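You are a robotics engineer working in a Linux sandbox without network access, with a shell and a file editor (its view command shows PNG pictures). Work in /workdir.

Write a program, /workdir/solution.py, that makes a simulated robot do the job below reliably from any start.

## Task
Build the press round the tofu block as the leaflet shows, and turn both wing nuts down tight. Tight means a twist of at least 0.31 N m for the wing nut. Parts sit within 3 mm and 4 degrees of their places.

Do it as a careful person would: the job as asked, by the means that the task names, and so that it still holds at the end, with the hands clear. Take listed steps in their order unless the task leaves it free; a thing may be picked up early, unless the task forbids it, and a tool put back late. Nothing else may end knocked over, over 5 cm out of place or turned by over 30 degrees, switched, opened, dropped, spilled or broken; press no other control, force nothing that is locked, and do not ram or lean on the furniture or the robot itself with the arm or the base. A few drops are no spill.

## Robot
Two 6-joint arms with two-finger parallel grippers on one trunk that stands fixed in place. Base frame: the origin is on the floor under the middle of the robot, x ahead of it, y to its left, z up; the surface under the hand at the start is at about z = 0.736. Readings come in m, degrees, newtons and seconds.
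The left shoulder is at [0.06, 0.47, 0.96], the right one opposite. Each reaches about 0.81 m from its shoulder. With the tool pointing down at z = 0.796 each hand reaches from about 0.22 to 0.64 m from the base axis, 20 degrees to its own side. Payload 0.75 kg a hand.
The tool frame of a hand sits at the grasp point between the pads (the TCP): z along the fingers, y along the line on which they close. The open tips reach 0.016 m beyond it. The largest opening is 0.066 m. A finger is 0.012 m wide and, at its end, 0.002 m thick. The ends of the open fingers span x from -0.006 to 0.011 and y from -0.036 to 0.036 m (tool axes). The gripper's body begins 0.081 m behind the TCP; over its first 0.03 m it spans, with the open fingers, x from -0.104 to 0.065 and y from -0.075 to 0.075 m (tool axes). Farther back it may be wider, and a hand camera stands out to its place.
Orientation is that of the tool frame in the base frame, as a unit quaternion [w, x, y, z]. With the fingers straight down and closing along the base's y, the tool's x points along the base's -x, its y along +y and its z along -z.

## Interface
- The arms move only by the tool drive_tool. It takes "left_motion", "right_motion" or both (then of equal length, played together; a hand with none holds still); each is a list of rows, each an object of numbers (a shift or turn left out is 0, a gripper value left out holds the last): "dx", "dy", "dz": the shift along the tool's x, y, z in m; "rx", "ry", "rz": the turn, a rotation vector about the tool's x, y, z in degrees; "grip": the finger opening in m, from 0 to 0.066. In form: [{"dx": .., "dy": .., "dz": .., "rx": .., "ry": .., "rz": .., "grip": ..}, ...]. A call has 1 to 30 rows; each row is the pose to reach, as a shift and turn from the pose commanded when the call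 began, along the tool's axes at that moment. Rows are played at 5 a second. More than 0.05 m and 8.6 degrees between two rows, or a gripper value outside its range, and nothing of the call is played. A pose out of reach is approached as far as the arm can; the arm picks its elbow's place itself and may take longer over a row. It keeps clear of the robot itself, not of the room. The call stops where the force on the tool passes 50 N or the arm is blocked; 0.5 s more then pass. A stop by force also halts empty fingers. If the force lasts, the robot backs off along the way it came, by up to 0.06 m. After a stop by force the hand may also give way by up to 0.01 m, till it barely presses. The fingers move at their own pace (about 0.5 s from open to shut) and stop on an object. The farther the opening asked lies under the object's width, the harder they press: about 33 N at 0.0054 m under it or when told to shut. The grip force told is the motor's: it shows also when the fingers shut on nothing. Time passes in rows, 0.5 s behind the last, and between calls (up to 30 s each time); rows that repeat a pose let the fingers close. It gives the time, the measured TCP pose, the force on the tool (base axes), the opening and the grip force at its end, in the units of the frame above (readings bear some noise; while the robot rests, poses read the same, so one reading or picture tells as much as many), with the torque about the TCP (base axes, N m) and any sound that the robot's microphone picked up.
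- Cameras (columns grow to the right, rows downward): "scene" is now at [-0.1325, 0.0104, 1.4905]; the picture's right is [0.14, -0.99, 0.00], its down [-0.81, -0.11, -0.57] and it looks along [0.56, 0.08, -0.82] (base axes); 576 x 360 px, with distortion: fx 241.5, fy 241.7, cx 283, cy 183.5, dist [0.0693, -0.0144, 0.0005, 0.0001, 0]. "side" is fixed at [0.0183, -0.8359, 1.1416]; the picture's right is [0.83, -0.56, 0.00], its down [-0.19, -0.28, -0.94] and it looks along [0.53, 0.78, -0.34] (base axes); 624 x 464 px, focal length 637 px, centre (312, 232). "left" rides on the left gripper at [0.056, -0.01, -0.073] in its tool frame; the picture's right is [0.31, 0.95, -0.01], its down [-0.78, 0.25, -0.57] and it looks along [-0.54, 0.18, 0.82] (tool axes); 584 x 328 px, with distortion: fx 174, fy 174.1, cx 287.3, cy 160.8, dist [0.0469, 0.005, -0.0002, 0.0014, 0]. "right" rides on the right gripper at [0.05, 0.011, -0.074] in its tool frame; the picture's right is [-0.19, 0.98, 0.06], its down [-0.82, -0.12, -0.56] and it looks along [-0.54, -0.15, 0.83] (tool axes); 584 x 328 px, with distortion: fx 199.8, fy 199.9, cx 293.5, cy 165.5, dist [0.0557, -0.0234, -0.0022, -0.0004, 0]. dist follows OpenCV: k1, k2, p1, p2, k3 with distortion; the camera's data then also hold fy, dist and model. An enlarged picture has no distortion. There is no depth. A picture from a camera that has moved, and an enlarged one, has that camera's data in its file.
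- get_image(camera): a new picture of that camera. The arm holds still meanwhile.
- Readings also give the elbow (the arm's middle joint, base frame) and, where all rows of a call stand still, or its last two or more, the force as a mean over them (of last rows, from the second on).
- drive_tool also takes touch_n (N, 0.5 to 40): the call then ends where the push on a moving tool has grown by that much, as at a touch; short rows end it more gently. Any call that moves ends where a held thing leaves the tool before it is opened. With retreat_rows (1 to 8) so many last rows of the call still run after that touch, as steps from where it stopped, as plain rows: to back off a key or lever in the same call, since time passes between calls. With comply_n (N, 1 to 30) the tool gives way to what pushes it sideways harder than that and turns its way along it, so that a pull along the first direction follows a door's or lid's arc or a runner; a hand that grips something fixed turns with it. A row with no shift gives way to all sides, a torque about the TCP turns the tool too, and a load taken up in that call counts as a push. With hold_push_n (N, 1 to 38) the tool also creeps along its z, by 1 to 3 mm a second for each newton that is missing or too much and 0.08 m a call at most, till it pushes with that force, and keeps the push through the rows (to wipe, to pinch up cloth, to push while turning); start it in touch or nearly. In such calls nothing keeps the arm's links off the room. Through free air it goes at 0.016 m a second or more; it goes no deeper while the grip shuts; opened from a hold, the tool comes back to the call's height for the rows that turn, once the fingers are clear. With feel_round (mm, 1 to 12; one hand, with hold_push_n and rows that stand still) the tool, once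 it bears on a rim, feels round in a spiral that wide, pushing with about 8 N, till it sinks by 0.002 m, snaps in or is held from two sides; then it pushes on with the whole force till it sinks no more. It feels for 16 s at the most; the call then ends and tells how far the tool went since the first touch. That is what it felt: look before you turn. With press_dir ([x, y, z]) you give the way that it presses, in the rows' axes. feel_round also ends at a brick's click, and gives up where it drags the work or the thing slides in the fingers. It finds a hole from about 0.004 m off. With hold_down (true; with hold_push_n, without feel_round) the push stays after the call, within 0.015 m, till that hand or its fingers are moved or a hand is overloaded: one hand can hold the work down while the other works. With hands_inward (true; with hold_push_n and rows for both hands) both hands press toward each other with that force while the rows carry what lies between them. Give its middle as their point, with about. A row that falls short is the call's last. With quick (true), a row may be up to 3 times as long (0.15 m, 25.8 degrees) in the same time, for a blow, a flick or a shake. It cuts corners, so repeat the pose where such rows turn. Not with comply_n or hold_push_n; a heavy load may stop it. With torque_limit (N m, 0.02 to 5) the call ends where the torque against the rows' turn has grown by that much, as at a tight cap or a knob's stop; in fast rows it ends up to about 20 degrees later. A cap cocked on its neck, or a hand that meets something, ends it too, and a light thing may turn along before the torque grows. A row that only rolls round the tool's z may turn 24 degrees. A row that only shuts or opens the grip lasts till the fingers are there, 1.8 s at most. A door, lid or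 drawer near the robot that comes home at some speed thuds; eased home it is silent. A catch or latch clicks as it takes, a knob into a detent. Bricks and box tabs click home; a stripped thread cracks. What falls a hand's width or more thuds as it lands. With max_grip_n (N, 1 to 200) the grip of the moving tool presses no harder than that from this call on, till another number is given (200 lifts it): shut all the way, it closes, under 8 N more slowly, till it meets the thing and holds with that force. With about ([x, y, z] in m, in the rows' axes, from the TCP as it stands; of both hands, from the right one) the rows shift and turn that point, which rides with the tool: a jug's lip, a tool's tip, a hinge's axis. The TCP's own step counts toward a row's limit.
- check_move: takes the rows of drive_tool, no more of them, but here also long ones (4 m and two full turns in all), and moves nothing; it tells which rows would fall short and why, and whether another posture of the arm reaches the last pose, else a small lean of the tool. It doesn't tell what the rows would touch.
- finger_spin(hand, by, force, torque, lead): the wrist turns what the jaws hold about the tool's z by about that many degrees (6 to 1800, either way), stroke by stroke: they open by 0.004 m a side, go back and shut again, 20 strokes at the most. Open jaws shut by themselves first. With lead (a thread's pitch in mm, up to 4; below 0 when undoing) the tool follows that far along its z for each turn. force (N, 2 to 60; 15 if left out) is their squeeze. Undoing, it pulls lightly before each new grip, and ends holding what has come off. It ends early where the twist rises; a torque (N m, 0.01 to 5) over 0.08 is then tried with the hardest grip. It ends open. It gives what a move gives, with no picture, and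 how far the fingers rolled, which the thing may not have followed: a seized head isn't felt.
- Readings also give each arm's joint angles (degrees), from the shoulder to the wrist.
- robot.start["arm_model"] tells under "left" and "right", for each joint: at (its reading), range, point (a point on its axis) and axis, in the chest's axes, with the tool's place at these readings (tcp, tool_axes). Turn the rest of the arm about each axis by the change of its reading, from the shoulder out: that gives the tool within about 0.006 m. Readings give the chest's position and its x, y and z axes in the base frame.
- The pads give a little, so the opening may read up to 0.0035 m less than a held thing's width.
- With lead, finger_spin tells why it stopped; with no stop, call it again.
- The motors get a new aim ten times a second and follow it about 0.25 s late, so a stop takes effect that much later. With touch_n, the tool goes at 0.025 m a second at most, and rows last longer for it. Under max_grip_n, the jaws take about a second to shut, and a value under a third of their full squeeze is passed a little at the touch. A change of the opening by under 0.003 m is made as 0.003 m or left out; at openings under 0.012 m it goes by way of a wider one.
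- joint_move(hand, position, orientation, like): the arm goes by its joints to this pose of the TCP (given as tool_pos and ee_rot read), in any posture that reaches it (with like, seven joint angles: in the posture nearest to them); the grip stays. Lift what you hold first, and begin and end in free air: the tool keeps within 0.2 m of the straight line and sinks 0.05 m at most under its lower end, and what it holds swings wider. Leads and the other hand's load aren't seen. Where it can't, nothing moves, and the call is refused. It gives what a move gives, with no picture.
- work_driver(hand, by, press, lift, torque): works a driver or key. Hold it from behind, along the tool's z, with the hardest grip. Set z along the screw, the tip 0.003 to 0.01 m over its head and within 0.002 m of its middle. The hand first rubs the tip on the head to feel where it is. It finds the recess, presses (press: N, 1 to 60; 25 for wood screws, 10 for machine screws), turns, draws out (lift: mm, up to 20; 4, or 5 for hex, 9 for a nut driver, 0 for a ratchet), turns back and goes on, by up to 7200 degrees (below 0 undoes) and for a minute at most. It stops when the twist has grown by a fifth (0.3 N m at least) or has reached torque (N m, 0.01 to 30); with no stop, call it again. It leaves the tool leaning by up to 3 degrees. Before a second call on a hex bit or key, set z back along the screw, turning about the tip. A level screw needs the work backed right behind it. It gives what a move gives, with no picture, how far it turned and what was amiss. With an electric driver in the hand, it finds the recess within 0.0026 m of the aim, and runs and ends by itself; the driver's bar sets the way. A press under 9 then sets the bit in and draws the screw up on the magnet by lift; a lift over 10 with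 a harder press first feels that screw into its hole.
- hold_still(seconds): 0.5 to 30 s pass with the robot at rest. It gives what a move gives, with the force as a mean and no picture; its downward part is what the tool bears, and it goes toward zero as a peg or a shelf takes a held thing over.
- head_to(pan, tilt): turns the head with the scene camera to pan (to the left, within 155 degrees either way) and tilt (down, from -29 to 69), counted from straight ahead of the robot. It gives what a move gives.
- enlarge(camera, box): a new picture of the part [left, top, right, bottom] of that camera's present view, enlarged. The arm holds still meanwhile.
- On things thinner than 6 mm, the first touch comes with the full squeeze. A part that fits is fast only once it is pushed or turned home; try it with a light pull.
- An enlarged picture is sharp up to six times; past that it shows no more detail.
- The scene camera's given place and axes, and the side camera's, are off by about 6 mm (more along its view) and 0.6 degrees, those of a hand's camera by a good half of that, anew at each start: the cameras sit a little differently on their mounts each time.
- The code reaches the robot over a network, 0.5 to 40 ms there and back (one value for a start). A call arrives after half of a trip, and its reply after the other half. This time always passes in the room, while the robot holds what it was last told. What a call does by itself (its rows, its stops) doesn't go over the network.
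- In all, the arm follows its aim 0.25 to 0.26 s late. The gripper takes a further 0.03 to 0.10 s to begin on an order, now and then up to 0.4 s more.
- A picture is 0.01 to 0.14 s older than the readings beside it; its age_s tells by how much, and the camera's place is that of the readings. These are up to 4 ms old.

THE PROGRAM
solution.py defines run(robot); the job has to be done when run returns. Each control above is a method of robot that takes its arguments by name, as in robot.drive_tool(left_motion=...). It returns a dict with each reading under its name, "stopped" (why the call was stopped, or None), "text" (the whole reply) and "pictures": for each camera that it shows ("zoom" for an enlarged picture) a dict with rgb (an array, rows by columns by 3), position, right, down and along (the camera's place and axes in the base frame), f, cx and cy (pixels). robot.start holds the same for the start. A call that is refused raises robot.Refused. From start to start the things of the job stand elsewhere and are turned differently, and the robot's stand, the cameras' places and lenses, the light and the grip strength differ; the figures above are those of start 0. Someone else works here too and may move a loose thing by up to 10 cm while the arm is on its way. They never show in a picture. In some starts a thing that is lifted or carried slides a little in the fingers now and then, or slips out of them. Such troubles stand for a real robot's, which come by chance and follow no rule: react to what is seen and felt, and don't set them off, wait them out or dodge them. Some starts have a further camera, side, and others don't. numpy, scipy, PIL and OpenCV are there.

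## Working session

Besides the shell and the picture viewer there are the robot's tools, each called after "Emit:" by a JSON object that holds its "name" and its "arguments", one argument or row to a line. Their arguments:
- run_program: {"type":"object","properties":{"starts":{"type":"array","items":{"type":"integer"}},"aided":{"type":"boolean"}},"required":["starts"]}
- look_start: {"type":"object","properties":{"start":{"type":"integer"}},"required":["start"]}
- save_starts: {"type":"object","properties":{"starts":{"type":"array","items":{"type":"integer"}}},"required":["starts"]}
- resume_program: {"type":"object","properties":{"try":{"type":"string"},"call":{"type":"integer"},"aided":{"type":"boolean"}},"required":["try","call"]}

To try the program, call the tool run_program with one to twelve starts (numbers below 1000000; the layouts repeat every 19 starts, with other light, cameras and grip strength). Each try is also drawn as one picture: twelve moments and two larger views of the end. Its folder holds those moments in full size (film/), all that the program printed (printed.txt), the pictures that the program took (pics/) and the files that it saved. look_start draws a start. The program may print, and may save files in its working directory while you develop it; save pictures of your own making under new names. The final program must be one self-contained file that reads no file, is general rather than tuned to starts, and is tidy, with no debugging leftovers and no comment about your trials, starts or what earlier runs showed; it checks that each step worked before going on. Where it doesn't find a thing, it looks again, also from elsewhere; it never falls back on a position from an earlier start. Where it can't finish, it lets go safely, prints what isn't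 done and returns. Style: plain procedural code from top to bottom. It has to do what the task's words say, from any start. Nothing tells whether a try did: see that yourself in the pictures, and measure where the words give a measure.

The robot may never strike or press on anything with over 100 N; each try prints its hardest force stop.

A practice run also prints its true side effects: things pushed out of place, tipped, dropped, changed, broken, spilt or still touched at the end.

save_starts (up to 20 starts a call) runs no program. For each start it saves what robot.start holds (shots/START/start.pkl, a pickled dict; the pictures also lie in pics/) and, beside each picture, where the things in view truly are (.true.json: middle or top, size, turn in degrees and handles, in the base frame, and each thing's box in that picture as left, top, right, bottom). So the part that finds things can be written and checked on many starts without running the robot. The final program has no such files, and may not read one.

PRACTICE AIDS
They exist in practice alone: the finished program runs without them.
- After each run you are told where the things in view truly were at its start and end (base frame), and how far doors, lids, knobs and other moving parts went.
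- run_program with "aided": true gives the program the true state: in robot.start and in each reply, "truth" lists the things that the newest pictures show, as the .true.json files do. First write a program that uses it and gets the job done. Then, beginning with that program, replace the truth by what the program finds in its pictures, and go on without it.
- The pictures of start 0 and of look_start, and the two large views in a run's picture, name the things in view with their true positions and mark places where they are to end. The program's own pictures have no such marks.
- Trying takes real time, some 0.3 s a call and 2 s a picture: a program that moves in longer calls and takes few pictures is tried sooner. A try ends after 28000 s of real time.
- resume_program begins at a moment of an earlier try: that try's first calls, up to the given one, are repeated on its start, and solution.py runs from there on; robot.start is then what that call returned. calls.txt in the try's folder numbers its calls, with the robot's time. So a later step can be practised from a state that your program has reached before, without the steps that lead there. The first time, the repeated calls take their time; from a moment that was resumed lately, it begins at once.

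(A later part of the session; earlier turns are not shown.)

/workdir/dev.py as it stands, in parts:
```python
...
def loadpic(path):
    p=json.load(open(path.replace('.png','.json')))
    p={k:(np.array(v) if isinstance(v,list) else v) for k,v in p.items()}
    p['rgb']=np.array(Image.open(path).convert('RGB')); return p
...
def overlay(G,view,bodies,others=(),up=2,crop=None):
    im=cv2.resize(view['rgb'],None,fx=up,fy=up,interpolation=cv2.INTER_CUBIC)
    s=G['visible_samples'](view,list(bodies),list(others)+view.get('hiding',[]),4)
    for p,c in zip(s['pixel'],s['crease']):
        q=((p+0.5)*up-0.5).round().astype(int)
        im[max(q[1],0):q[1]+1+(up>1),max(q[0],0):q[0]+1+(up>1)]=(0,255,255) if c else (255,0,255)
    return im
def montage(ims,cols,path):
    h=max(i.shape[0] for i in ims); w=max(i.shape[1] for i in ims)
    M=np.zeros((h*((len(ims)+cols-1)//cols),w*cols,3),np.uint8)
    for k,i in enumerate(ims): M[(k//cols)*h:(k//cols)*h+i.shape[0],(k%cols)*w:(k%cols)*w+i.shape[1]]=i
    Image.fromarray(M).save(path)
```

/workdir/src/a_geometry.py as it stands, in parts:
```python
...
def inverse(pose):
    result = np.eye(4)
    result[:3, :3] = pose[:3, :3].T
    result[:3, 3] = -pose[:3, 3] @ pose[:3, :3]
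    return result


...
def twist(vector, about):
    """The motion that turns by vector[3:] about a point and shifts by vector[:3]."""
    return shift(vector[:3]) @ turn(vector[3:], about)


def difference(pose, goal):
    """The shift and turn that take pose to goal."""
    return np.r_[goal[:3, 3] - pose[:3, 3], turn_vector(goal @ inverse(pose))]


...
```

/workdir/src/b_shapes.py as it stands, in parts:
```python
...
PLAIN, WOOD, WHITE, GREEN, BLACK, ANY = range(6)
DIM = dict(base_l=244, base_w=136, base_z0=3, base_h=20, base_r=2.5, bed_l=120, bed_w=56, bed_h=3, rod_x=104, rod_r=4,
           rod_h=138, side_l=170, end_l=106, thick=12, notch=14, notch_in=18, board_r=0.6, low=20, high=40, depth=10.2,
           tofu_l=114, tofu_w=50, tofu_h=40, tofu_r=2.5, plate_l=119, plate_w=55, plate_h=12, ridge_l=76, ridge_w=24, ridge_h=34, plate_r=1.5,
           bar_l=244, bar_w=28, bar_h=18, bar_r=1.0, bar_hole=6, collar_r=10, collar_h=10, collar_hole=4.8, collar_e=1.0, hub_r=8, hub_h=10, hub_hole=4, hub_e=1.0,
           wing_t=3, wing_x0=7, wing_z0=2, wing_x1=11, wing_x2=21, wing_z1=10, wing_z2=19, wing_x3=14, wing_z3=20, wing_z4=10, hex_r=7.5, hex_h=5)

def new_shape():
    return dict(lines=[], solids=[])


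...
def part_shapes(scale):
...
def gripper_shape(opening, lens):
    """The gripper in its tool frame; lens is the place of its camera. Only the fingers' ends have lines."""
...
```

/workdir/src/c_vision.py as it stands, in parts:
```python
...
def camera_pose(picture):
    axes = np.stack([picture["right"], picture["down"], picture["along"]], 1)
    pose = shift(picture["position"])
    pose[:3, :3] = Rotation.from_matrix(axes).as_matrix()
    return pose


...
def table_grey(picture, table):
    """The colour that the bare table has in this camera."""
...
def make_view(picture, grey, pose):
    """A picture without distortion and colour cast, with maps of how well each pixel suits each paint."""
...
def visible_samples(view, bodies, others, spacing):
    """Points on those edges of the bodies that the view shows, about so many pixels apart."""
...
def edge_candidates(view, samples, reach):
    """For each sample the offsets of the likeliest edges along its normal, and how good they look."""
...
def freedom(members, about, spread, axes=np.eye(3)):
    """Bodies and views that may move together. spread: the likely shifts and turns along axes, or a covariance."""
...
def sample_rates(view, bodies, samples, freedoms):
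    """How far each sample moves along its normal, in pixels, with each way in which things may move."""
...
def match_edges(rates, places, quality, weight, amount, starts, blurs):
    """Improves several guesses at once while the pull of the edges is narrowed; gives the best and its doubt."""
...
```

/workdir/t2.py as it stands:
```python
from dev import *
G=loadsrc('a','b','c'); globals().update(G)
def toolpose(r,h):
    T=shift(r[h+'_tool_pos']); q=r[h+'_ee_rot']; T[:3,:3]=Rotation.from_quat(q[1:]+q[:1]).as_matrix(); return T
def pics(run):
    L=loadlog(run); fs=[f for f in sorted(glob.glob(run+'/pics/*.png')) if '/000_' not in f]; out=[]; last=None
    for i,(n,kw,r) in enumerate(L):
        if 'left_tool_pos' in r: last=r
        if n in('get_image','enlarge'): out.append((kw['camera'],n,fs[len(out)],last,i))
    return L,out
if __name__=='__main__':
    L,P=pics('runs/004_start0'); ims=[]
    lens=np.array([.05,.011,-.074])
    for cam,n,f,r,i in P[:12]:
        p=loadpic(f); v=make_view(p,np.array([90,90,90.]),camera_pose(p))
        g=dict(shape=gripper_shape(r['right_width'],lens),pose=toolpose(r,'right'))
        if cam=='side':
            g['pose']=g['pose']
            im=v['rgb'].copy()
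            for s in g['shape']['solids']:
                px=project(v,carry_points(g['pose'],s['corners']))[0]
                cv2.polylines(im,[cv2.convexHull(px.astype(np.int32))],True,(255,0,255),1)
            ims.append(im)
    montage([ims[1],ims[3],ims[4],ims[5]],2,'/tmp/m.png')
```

View /tmp/m.png

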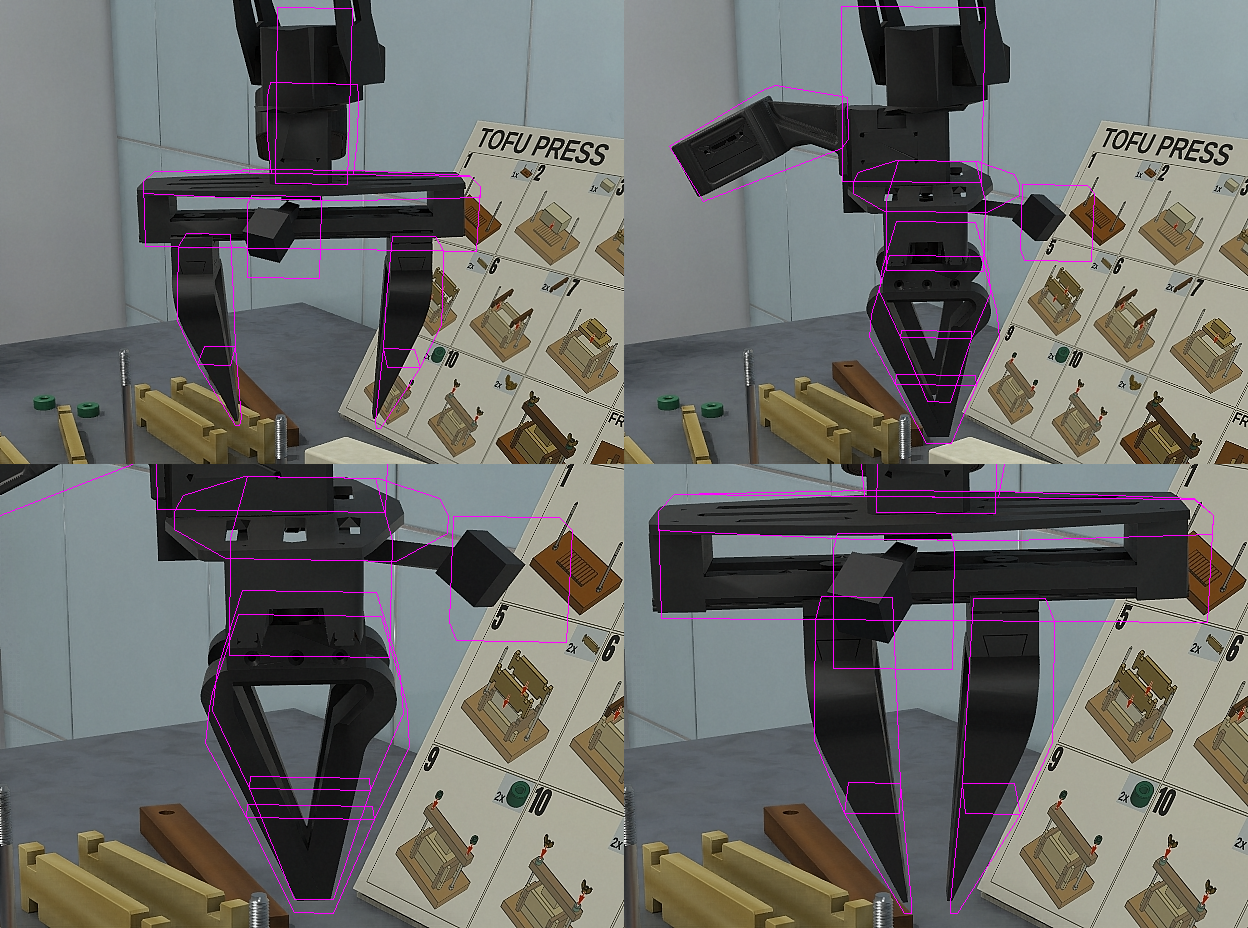

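```bash
cd /workdir; cat > t3.py <<'E'
from t2 import *
import time
SC=1.031
shapes=part_shapes(SC)
bodies=[dict(kind=k,shape=shapes[k],pose=p) for k,p in pickle.load(open('/tmp/b0.pkl','rb'))]
L,P=pics('runs/005_start0')
st=L[0][2]
grey={h:table_grey(loadpic(f'runs/005_start0/pics/000_{h}.png'),0.736) for h in('left','right')}
out=[];ims=[]
for cam,n,f,r,i in P:
    if cam=='scene': continue
    p=loadpic(f); C=camera_pose(p)
    mount=inverse(toolpose(st,cam))@camera_pose(st['pictures'][cam])
    v=make_view(p,grey[cam],C.copy()); T=C@inverse(mount)
    g=dict(shape=gripper_shape(r[cam+'_width'],mount[:3,3]+[0,0,-.05]),pose=T.copy(),margin=.004)
    t=time.time()
    fr=freedom([v,g],T[:3,3]-T[:3,2]*.05,[.01,.01,.008,3*DEG,3*DEG,3*DEG])
    fit([v],bodies,[fr],[g])
    d=difference(T,g['pose'])
    sd=np.sqrt(np.diag(fr['doubt']))
    if i<60 or i>98: print(i,cam[0],[r[cam+'_joint angles'][k] for k in (0,1,3,4,5,6)],(d[:3]*1000).round(1),(d[3:]/DEG).round(2),round(v['match'],2),(sd[:3].max()*1000).round(2),list(L[i-1][1].get('right_motion',[{}])[0].items()))
    out.append((cam,f,v['pose'],g['pose'],T,r,v['match']))
pickle.dump(out,open('/tmp/h0.pkl','wb'))
E
python3 t3.py | sed 's/  */ /g; s/, / /g'
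```

```text
11 r [45.8 53.4 31.3 0.0 96.9 45.2] [-0.2 3.2 -5.7] [ 0.12 -1.36 0.33] 0.9 0.25 []
13 r [45.8 53.9 30.5 0.0 97.2 -44.1] [ 1.4 4.3 -6.9] [ 0.49 -2.05 0.37] 0.87 0.36 []
15 r [45.8 53.9 31.5 -0.1 96.5 135.2] [-0.8 4. -6.1] [ 0.4 -1.54 0.19] 0.92 0.35 []
17 r [20.5 33.8 78.6 0.1 69.7 20.8] [ 1.8 0.4 -4.8] [-0.49 -1.27 0.57] 0.96 0.29 []
19 r [20.5 33.7 78.8 -0.1 69.6 -69.3] [ 2.1 3.2 -5.2] [-0.74 -1.82 0.81] 0.92 0.25 []
21 r [17.2 57.6 32.7 -0.1 91.1 -72.7] [-0.3 2.5 -5.6] [-0.85 -2.26 0.36] 0.87 0.46 []
23 r [25.0 17.7 104.4 -0.1 60.0 -20.1] [ 2.7 1.7 -4.4] [-0.33 -1.28 1.03] 0.92 0.26 []
25 r [23.9 26.7 101.9 -0.2 52.5 -66.0] [ 1.2 3.5 -4.9] [-0.63 -1.59 0.86] 0.92 0.16 []
27 r [6.5 27.4 96.3 -0.2 57.6 -82.9] [ 1.2 2.1 -5.4] [-1.15 -1.7 0.76] 0.96 0.19 []
29 r [31.2 34.3 52.7 0.1 94.3 76.2] [ 0.7 1.1 -5.5] [ 0.13 -1.29 0.33] 0.94 0.57 []
31 r [31.5 34.3 52.6 0.0 94.3 76.5] [ 0.9 0.8 -5.2] [ 0.01 -1.23 0.22] 0.94 0.58 [('dx' 0.002)]
33 r [31.7 34.4 52.6 0.0 94.3 76.7] [ 1.1 0.9 -5.1] [ 0.08 -1.22 0.26] 0.93 0.58 [('dx' 0.002)]
35 r [31.8 34.4 52.6 0.0 94.3 76.9] [ 0.9 1.5 -5.4] [ 0.03 -1.26 0.28] 0.93 0.61 [('dx' 0.002)]
37 r [31.9 34.4 52.6 0.0 94.3 76.9] [ 0.7 1.3 -5.4] [ 0.09 -1.29 0.3 ] 0.93 0.62 [('dx' -0.002)]
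39 r [31.9 34.4 52.5 0.0 94.4 76.9] [ 0.6 1.4 -5.4] [ 0.07 -1.29 0.29] 0.93 0.58 [('dx' -0.002)]
41 r [31.9 34.4 52.5 0.0 94.4 76.9] [ 0.7 1.6 -5.4] [ 0.01 -1.31 0.29] 0.93 0.62 [('dx' -0.002)]
43 r [31.8 34.5 52.4 0.0 94.4 76.7] [ 1.1 1.6 -5.3] [-0.01 -1.19 0.26] 0.92 0.58 [('dx' -0.002)]
45 r [31.5 34.6 52.1 0.0 94.6 76.4] [ 1. 1.5 -5.3] [ 0.04 -1.18 0.27] 0.93 0.57 [('dx' -0.002)]
47 r [31.3 34.9 51.7 0.0 94.7 76.3] [ 0.5 1.4 -5.2] [ 0. -1.28 0.3 ] 0.93 0.57 [('dx' -0.002)]
49 r [31.3 34.9 51.7 0.0 94.6 76.3] [ 0.8 1.3 -5.2] [ 0.02 -1.25 0.28] 0.93 0.6 [('dx' 0.002)]
51 r [31.3 34.8 51.7 0.0 94.5 76.3] [ 0.9 1.1 -5.4] [ 0. -1.25 0.28] 0.93 0.62 [('dx' 0.002)]
53 r [31.3 34.8 51.8 0.0 94.5 76.2] [ 0.8 1.1 -5.4] [-0.01 -1.26 0.28] 0.93 0.6 [('dx' 0.002)]
55 r [31.3 34.9 51.6 0.0 94.8 76.3] [ 0.7 1.5 -5.3] [ 0.01 -1.28 0.29] 0.93 0.57 [('dy' 0.002)]
57 r [31.3 35.5 50.6 0.0 95.2 76.3] [ 0.7 1.2 -5.4] [-0.01 -1.24 0.24] 0.93 0.62 [('dy' 0.002)]
59 r [31.3 36.2 49.3 0.0 95.7 76.3] [ 0.6 1.4 -5.6] [ 0.03 -1.23 0.27] 0.93 0.56 [('dy' 0.002)]
99 r [31.4 34.9 51.2 0.0 95.0 76.4] [ 1.3 1.6 -4.9] [ 0.02 -1.19 0.24] 0.93 0.59 [('dz' 0.002)]
101 r [31.4 34.9 51.3 0.0 94.8 76.4] [ 0.9 1.4 -5. ] [ 0.07 -1.24 0.28] 0.93 0.65 [('dz' 0.002)]
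103 r [31.4 36.0 50.0 -0.3 96.8 76.4] [ 0.9 1.3 -5.8] [ 0.03 -1.25 0.27] 0.93 0.63 [('rx' 1.5)]
105 r [31.5 37.7 46.9 -0.5 99.7 76.4] [ 0.4 1.1 -6. ] [-0.03 -1.23 0.23] 0.93 0.62 [('rx' 1.5)]
107 r [31.7 39.0 44.6 -1.1 102.0 76.5] [ 0.5 1.2 -5.7] [ 0.02 -1.28 0.24] 0.94 0.59 [('rx' 1.5)]
109 r [31.7 38.9 45.9 -0.6 100.0 76.6] [ 0.6 1.1 -4.6] [-0.05 -1.32 0.24] 0.94 0.55 [('rx' -1.5)]
111 r [31.7 37.8 48.3 -0.3 97.8 76.6] [ 0.9 1.5 -5.4] [-0.19 -1.13 0.23] 0.95 0.49 [('rx' -1.5)]
113 r [31.7 35.6 52.2 0.1 94.3 76.6] [ 1.1 1.4 -5. ] [-0.02 -1.18 0.27] 0.93 0.53 [('rx' -1.5)]
115 r [31.7 34.5 53.9 0.4 92.6 76.6] [ 1.4 1.4 -5.2] [-0.04 -1.11 0.29] 0.94 0.53 [('rx' -1.5)]
117 r [31.6 32.7 57.0 0.7 89.5 76.4] [ 1.2 1.9 -4.8] [-0.04 -1.15 0.33] 0.94 0.53 [('rx' -1.5)]
119 r [31.5 31.9 58.5 1.0 87.7 76.2] [ 2.1 2. -5.2] [-0.07 -1.04 0.28] 0.94 0.6 [('rx' -1.5)]
121 r [31.5 31.8 57.6 1.0 89.3 76.2] [ 1.3 1.5 -5.3] [ 0.09 -1.21 0.32] 0.94 0.5 [('rx' 1.5)]
123 r [31.5 32.7 55.3 0.6 91.7 76.2] [ 0.6 1.5 -5.4] [ 0.02 -1.33 0.3 ] 0.94 0.51 [('rx' 1.5)]
125 r [31.5 34.2 52.9 0.0 94.2 76.2] [ 0.7 1.5 -5.6] [ 0.05 -1.22 0.27] 0.93 0.56 [('rx' 1.5)]
127 r [31.5 34.9 51.7 1.1 95.2 76.3] [ 0.8 1.2 -5.4] [ 0.01 -1.35 0.25] 0.93 0.57 [('ry' 1.5)]
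129 r [30.7 35.2 51.2 2.8 95.7 76.0] [ 0.3 1.4 -5.7] [-0.12 -1.39 0.12] 0.93 0.58 [('ry' 1.5)]
131 r [30.1 35.5 50.7 4.3 96.4 75.5] [-0.4 1.5 -5.7] [ 0. -1.43 0.24] 0.94 0.55 [('ry' 1.5)]
133 r [30.1 35.5 50.7 3.1 96.2 75.5] [-0.5 1.7 -5.5] [ 0.11 -1.22 0.22] 0.93 0.58 [('ry' -1.5)]
135 r [30.6 35.5 51.2 1.7 95.1 75.8] [ 1.1 1.4 -5.5] [ 0.06 -1.17 0.22] 0.93 0.56 [('ry' -1.5)]
137 r [31.2 35.4 51.9 0.3 94.3 76.3] [ 0.3 1.2 -4.9] [ 0.02 -1.25 0.24] 0.94 0.58 [('ry' -1.5)]
139 r [31.9 35.4 52.3 -1.1 93.9 76.9] [ 0.9 1.2 -5.1] [ 0.1 -1.22 0.3 ] 0.94 0.57 [('ry' -1.5)]
141 r [32.4 35.2 53.0 -2.7 93.4 77.3] [ 1.2 2. -4.8] [-0.04 -1.16 0.33] 0.94 0.55 [('ry' -1.5)]
143 r [33.0 34.9 53.6 -4.3 92.9 77.8] [ 1.1 1.7 -4.8] [ 0.11 -1.17 0.37] 0.94 0.49 [('ry' -1.5)]
145 r [33.0 34.9 53.6 -2.9 93.0 77.8] [ 1.2 1.5 -4.9] [-0.04 -1.21 0.38] 0.93 0.5 [('ry' 1.5)]
147 r [32.4 35.0 53.0 -1.6 94.0 77.3] [ 1.2 1.2 -6.1] [-0.15 -1.25 0.3 ] 0.94 0.47 [('ry' 1.5)]
149 r [31.8 35.0 52.7 0.0 94.2 76.7] [ 1.1 1.8 -5.4] [ 0.06 -1.37 0.28] 0.94 0.55 [('ry' 1.5)]
151 r [31.8 35.0 52.7 -0.1 94.4 77.6] [ 0.7 2. -5.1] [-0.14 -1.25 0.31] 0.94 0.57 [('rz' 1.5)]
153 r [31.8 35.0 52.4 -0.1 94.7 79.1] [ 0.7 2. -5.1] [-0.07 -1.22 0.27] 0.93 0.58 [('rz' 1.5)]
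155 r [31.8 35.0 52.4 0.3 94.6 80.4] [ 1.2 1.9 -5.4] [-0.05 -1.17 0.31] 0.94 0.53 [('rz' 1.5)]
157 r [31.8 35.0 52.5 0.1 94.0 80.0] [ 0.7 1.9 -5.4] [-0.03 -1.24 0.24] 0.93 0.54 [('rz' -1.5)]
159 r [31.8 35.0 52.5 0.1 94.1 78.5] [ 1. 1.9 -5.4] [-0.11 -1.24 0.21] 0.94 0.53 [('rz' -1.5)]
161 r [31.8 35.0 52.5 0.1 94.1 77.0] [ 0.8 1.6 -5.4] [-0.03 -1.25 0.22] 0.93 0.54 [('rz' -1.5)]
163 r [31.8 35.0 52.4 0.1 94.4 75.6] [ 1.5 1.4 -6.3] [ 0.06 -1.24 0.17] 0.93 0.56 [('rz' -1.5)]
165 r [31.8 35.0 52.0 0.1 94.9 74.0] [ 1. 1.6 -5.4] [ 0.01 -1.2 0.23] 0.94 0.56 [('rz' -1.5)]
167 r [31.8 35.0 52.0 0.1 94.9 72.6] [ 1.1 1.6 -5.4] [-0.01 -1.24 0.27] 0.93 0.55 [('rz' -1.5)]
169 r [31.8 35.0 52.0 0.1 94.9 73.1] [ 0.5 1.2 -5.1] [ 0.03 -1.35 0.34] 0.93 0.55 [('rz' 1.5)]
171 r [31.8 35.0 51.8 0.1 95.0 74.4] [ 0.9 1.4 -5.6] [-0.02 -1.2 0.28] 0.93 0.63 [('rz' 1.5)]
173 r [31.8 35.0 51.8 0.1 94.9 76.0] [ 0.7 1.4 -5.3] [-0.05 -1.31 0.26] 0.93 0.6 [('rz' 1.5)]
176 l [20.2 32.2 79.4 0.0 70.0 19.7] [-1.2 5.1 -5.3] [-0.03 2.22 -5.07] 0.97 0.83 []
178 l [20.2 32.5 79.0 -0.1 70.0 -69.4] [ 0.1 3.6 -6.1] [ 0.6 2.3 -4.93] 0.92 0.23 []
180 l [17.1 58.6 31.1 -0.1 92.3 -72.9] [-3.9 3.7 -9.1] [ 0.63 2.94 -4.87] 0.92 0.22 []
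182 l [25.1 17.7 104.4 -0.1 59.9 -20.0] [ 0.7 5. -5. ] [ 0.65 2.32 -5.13] 0.95 0.37 []
184 l [23.9 27.0 101.6 -0.2 53.0 -65.8] [ 0.3 3.7 -3. ] [ 1.37 2.69 -4.76] 0.92 0.28 []
186 l [6.5 27.5 96.2 -0.3 57.5 -83.0] [-1.2 0.6 -4.6] [ 0.39 2.28 -4.67] 0.88 0.46 []
188 l [31.4 34.6 52.4 0.0 94.5 76.2] [ 0.5 5.6 -5.9] [ 0.85 2.09 -5.1 ] 0.92 0.84 []
```

```bash
cd /workdir; cat > ba.py <<'E'
from t2 import *
def adjust(groups, keys, rebuild, mkfree, iters=4, prior=1.0, report=True):
    """groups: list of (view,bodies,others); rebuild(): refresh shapes from DIM"""
    for k in keys: DIM[k]+=np.random.uniform(1e-3,2e-3)
    d0=np.array([DIM[k] for k in keys])
    for it in range(iters):
        rebuild(); frs=mkfree()
        S=[visible_samples(v,b,o,6) for v,b,o in groups]
        R=[np.zeros((len(s['body']),len(keys))) for s in S]
        for j,k in enumerate(keys):
            DIM[k]+=1e-5; rebuild()
            for (v,b,o),s,r in zip(groups,S,R):
                s2=visible_samples(v,b,o,6)
                if len(s2['body'])==len(s['body']): r[:,j]=np.clip(((s2['pixel']-s['pixel'])*s['normal']).sum(1)/1e-5,-30,30)*prior
            DIM[k]-=1e-5
        rebuild()
        cols=[]
        for (v,b,o),s,r in zip(groups,S,R):
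            if len(r)<3: continue
            pl,q=edge_candidates(v,s,np.full(len(r),8.0 if it<2 else 4.0))
            _,line,counts=np.unique(s['line'],return_inverse=True,return_counts=True)
            w=np.where(s['crease'],0.3,1)/(0.3**2+counts[line]*(0.15**2+(0.05*s['density'])**2))
            cols.append((np.c_[r,sample_rates(v,b,s,frs)],pl,q,w))
        rates,pl,q,w=(np.concatenate(c) for c in zip(*cols))
        am=np.r_[(np.array([DIM[k] for k in keys])-d0)/prior,np.zeros(rates.shape[1]-len(keys))]
        step,doubt=match_edges(rates,pl,q,w,am,np.zeros((1,len(am))),[4,3,2,2,1.5,1.2,1,1] if it<2 else [1.5,1,1,1])
        for k,s in zip(keys,step): DIM[k]+=s*prior
        first=len(keys)
        for f in frs:
            n=len(f['amount']); m=twist(f['basis']@step[first:first+n],f['about']); first+=n
            for x in f['members']: x['pose']=m@x['pose']
    rebuild()
    print(' '.join(f"{k}={DIM[k]:.2f}({np.sqrt(doubt[i,i])*prior:.2f})" for i,k in enumerate(keys)))
E
cat > t4.py <<'E'
from ba import *
SC=1.031
shapes=part_shapes(SC)
bodies=[dict(kind=k,shape=shapes[k],pose=p) for k,p in pickle.load(open('/tmp/b0.pkl','rb'))]
fs=sorted(glob.glob('runs/005_start0/pics/*zoom.png'))
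grey=table_grey(loadpic(fs[0]),0.736)
sv=[make_view(p,grey,camera_pose(p)) for p in map(loadpic,fs[1:])]
big=[.006,.006,.006,.6*DEG,.6*DEG,.6*DEG]
fit(sv,bodies,[freedom(sv,sv[0]['pose'][:3,3],big)])
fs=[f'runs/002_start0/pics/{i:03d}_zoom.png' for i in range(8,13)]+[f'runs/004_start0/pics/{i:03d}_zoom.png' for i in range(25,32)]
grey=table_grey(loadpic('runs/002_start0/pics/000_side.png'),0.736)
dv=[make_view(p,grey,camera_pose(p)) for p in map(loadpic,fs)]
fit(dv[:1],bodies,[freedom(dv,dv[0]['pose'][:3,3],big)]);fit(dv,bodies,[freedom(dv,dv[0]['pose'][:3,3],np.array(big)/4)]); print([round(v['match'],2) for v in dv])
groups=[(v,bodies,[]) for v in sv+dv]; hv=[]
H=pickle.load(open('/tmp/h0.pkl','rb'))
for cam,f,vp,gp,T,r,m in H[:9]+H[-7:-1]:
    v=make_view(loadpic(f),table_grey(loadpic(f'runs/005_start0/pics/000_{cam}.png'),0.736),vp); hv.append(v)
    groups.append((v,bodies,[dict(shape=gripper_shape(0.066,np.array([0,0,-.2])),pose=gp,margin=.004)]))
def rebuild():
    sh=part_shapes(SC)
    for b in bodies: b['shape']=sh[b['kind']]
def mk():
    return [freedom(sv,sv[0]['pose'][:3,3],big),freedom(dv,dv[0]['pose'][:3,3],big)]+[freedom([v],v['pose'][:3,3],big) for v in hv]+[freedom([b],b['pose'][:3,3],[.001,.001,.001*(b['kind']=='tofu'),0,0,DEG]) for b in bodies]
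keys=[k for k in DIM if k[:3] not in('tip','up_','rai') and k!='side_l']
adjust(groups,keys,rebuild,mk)
print([ (b['pose'][2,3]-0.7364)/SC for b in bodies if b['kind']=='tofu'])
montage([overlay(G,dv[i],bodies,up=1.3) for i in (3,4,6,11)],2,'/tmp/m.png')
pickle.dump(([(b['kind'],b['pose']) for b in bodies],dv[0]['pose']),open('/tmp/b1.pkl','wb'))
E
time python3 t4.py
```

```text
[0.84, 0.88, 0.9, 0.81, 0.68, 0.84, 0.9, 0.95, 0.91, 0.73, 0.77, 0.71]
base_l=244.29(0.16) base_w=135.96(0.15) base_z0=3.86(0.08) base_h=21.57(0.06) base_r=1.91(0.20) bed_l=119.89(0.13) bed_w=56.19(0.10) bed_h=0.20(0.07) rod_x=103.18(0.06) rod_r=3.67(0.03) rod_h=136.74(0.10) end_l=105.78(0.06) thick=11.85(0.04) notch=13.44(0.04) notch_in=17.89(0.02) board_r=0.02(0.06) low=19.53(0.04) high=39.49(0.04) depth=10.15(0.02) tofu_l=113.93(0.20) tofu_w=50.03(0.30) tofu_h=38.66(0.28) tofu_r=2.46(0.45) plate_l=119.16(0.11) plate_w=54.76(0.15) plate_h=11.52(0.06) ridge_l=71.99(0.10) ridge_w=23.97(0.16) ridge_h=33.46(0.07) plate_r=1.25(0.12) bar_l=244.25(0.23) bar_w=27.84(0.21) bar_h=17.57(0.09) bar_r=0.03(0.25) bar_hole=4.81(0.08) collar_r=10.83(0.04) collar_h=9.53(0.07) collar_hole=4.59(0.06) collar_e=0.23(0.15) hub_r=8.26(0.03) hub_h=9.80(0.05) hub_hole=4.22(0.03) hub_e=-0.51(0.10) wing_t=3.66(0.05) wing_x0=7.62(0.04) wing_z0=1.30(0.07) wing_x1=11.57(0.11) wing_x2=20.83(0.03) wing_z1=10.44(0.09) wing_z2=19.20(0.06) wing_x3=13.04(0.06) wing_z3=19.42(0.07) wing_z4=10.71(0.12) hex_r=7.50(1.00) hex_h=5.00(1.00)
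[np.float64(0.004667489479365072)]
real	1m26.853s
user	1m26.678s
sys	0m0.751s
```

View /tmp/m.png

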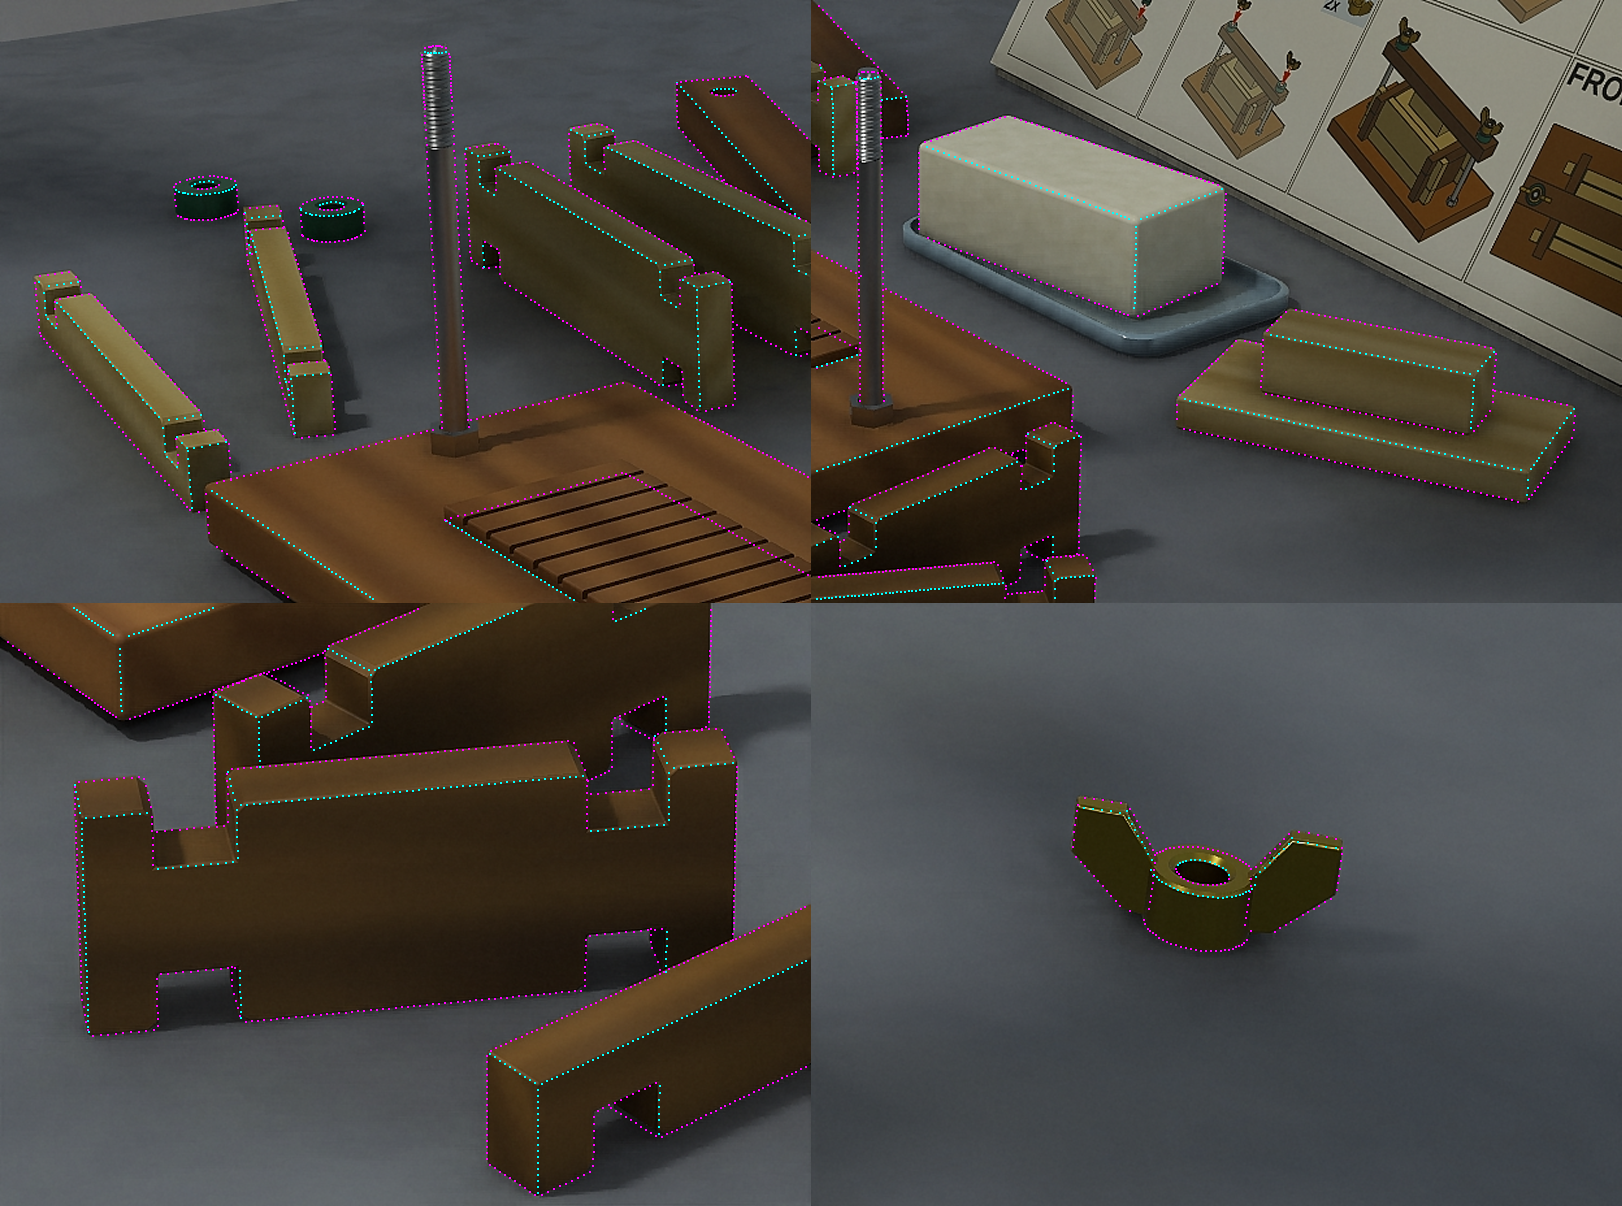

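```bash
cd /workdir; python3 - <<'E'
s=open('src/b_shapes.py').read()
a=s.index('DIM = dict('); b=s.index('def new_shape')
s=s[:a]+'''DIM = dict(base_l=244, base_w=136, base_z0=4, base_h=22, base_r=2.0, bed_l=120, bed_w=56, bed_h=2, rod_x=103, rod_r=3.8,
           rod_h=138, side_l=170, end_l=106, thick=12, notch=13.5, notch_in=18, board_r=0.7, low=20, high=40, depth=10.3,
           tofu_l=114, tofu_w=50, tofu_h=40, tofu_r=2.5, plate_l=119, plate_w=55, plate_h=12, ridge_l=72, ridge_w=24, ridge_h=34, plate_r=1.5,
           bar_l=244, bar_w=28, bar_h=18, bar_r=0.8, bar_hole=4.8, collar_r=10.8, collar_h=10, collar_hole=4.7, collar_e=0.8, hub_r=8.25, hub_h=10, hub_hole=4.2, hub_e=0.5,
           wing_t=3.7, wing_x0=7.6, wing_z0=1.4, wing_x1=11.5, wing_x2=20.9, wing_z1=10.6, wing_z2=19.6, wing_x3=13, wing_z3=19.8, wing_z4=11, hex_r=7.5, hex_h=6)


'''+s[b:]
open('src/b_shapes.py','w').write(s)
E
cat > t5.py <<'E'
from ba import *
L,P=pics('runs/004_start0')
dp=pickle.load(open('/tmp/b1.pkl','rb'))[1]
lens=np.array([0,0,-.2]); groups=[]; gs=[]; hv=[]
grey=table_grey(loadpic('runs/002_start0/pics/000_side.png'),0.736)
for cam,n,f,r,i in P[:12]:
    if cam!='side': continue
    p=loadpic(f); v=make_view(p,grey,dp)
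    g=dict(shape=gripper_shape(r['right_width'],lens),pose=toolpose(r,'right'),w=r['right_width'],T=toolpose(r,'right'))
    fit([v],[g],[freedom([g],g['pose'][:3,3],[.004]*3+[DEG]*3)]); groups.append((v,[g],[])); gs.append(g)
side=list(gs)
for s in range(9):
    st=pickle.load(open(f'shots/{s}/start.pkl','rb'))
    for h in('left','right'):
        p=st['pictures'][h]; gr=table_grey(p,.74); M=inverse(toolpose(st,h))@camera_pose(p)
        vs=[make_view(p,gr,M.copy())]; ws=[0.066]
        if s==0 and h=='right':
            for cam,n,f,r,i in P[:12]:
                if cam=='right' and i in(9,19,22): vs.append(make_view(loadpic(f),gr,M.copy())); ws.append(r['right_width'])
        for v,w in zip(vs,ws):
            g=dict(shape=gripper_shape(w,lens),pose=np.eye(4),w=w); gs.append(g); groups.append((v,[g],[]))
            if v is vs[0]: fit([v],[g],[freedom(vs,M[:3,3],[.003]*3+[.35*DEG]*3)])
        hv.append((vs,M))
def rebuild():
    c={}
    for g in gs:
        if g['w'] not in c: c[g['w']]=gripper_shape(g['w'],lens)
        g['shape']=c[g['w']]
def mk():
    return [freedom([g],g['pose'][:3,3],[.002]*3+[.5*DEG]*3) for g in side]+[freedom(vs,vs[0]['pose'][:3,3],[.002]*3+[.15*DEG]*3) for vs,M in hv]
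adjust(groups,[k for k in DIM if k[:3] in('tip','up_') and k!='tip_z'],rebuild,mk,iters=5,prior=2.0)
D=np.array([difference(M,vs[0]['pose']) for vs,M in hv])*np.r_[[1000]*3,[1/DEG]*3]
print(D.mean(0).round(2),D.std(0).round(2))
for g in side: print((difference(g['T'],g['pose'])*np.r_[[1000]*3,[1/DEG]*3]).round(1))
montage([overlay(G,groups[i][0],groups[i][1],up=2)[y:y+400,250:950] for i,y in ((4,520),(5,520),(7,180),(len(side)+4,180))],2,'/tmp/m.png')
E
time python3 t5.py
```

```text
tip_x0=-1.96(0.41) tip_x1=8.02(0.40) tip_y0=0.04(0.05) tip_y1=1.57(0.10) up_x0=-14.10(0.42) up_x1=14.53(0.40) up_y0=3.42(0.06) up_y1=16.56(0.12)
[ 0.74 -1.01 -0.6   0.02  0.11 -0.01] [2.6  1.4  3.02 0.12 0.13 0.18]
[-0.5  0.2  0.5 -0.4 -1.6  0.6]
[-10.1 -12.1   7.3  -0.5  -0.3   1.6]
[ 0.6  1.3 -0.6 -0.4 -2.   0.6]
[-0.2 -1.  -0.  -0.3 -1.7 -0.3]
[-0.5 -1.3  0.4 -0.  -2.2 -0.2]
[ 0.2  0.9 -0.4 -1.7 -0.7  0.8]
real	0m4.254s
user	0m5.831s
sys	0m0.322s
```

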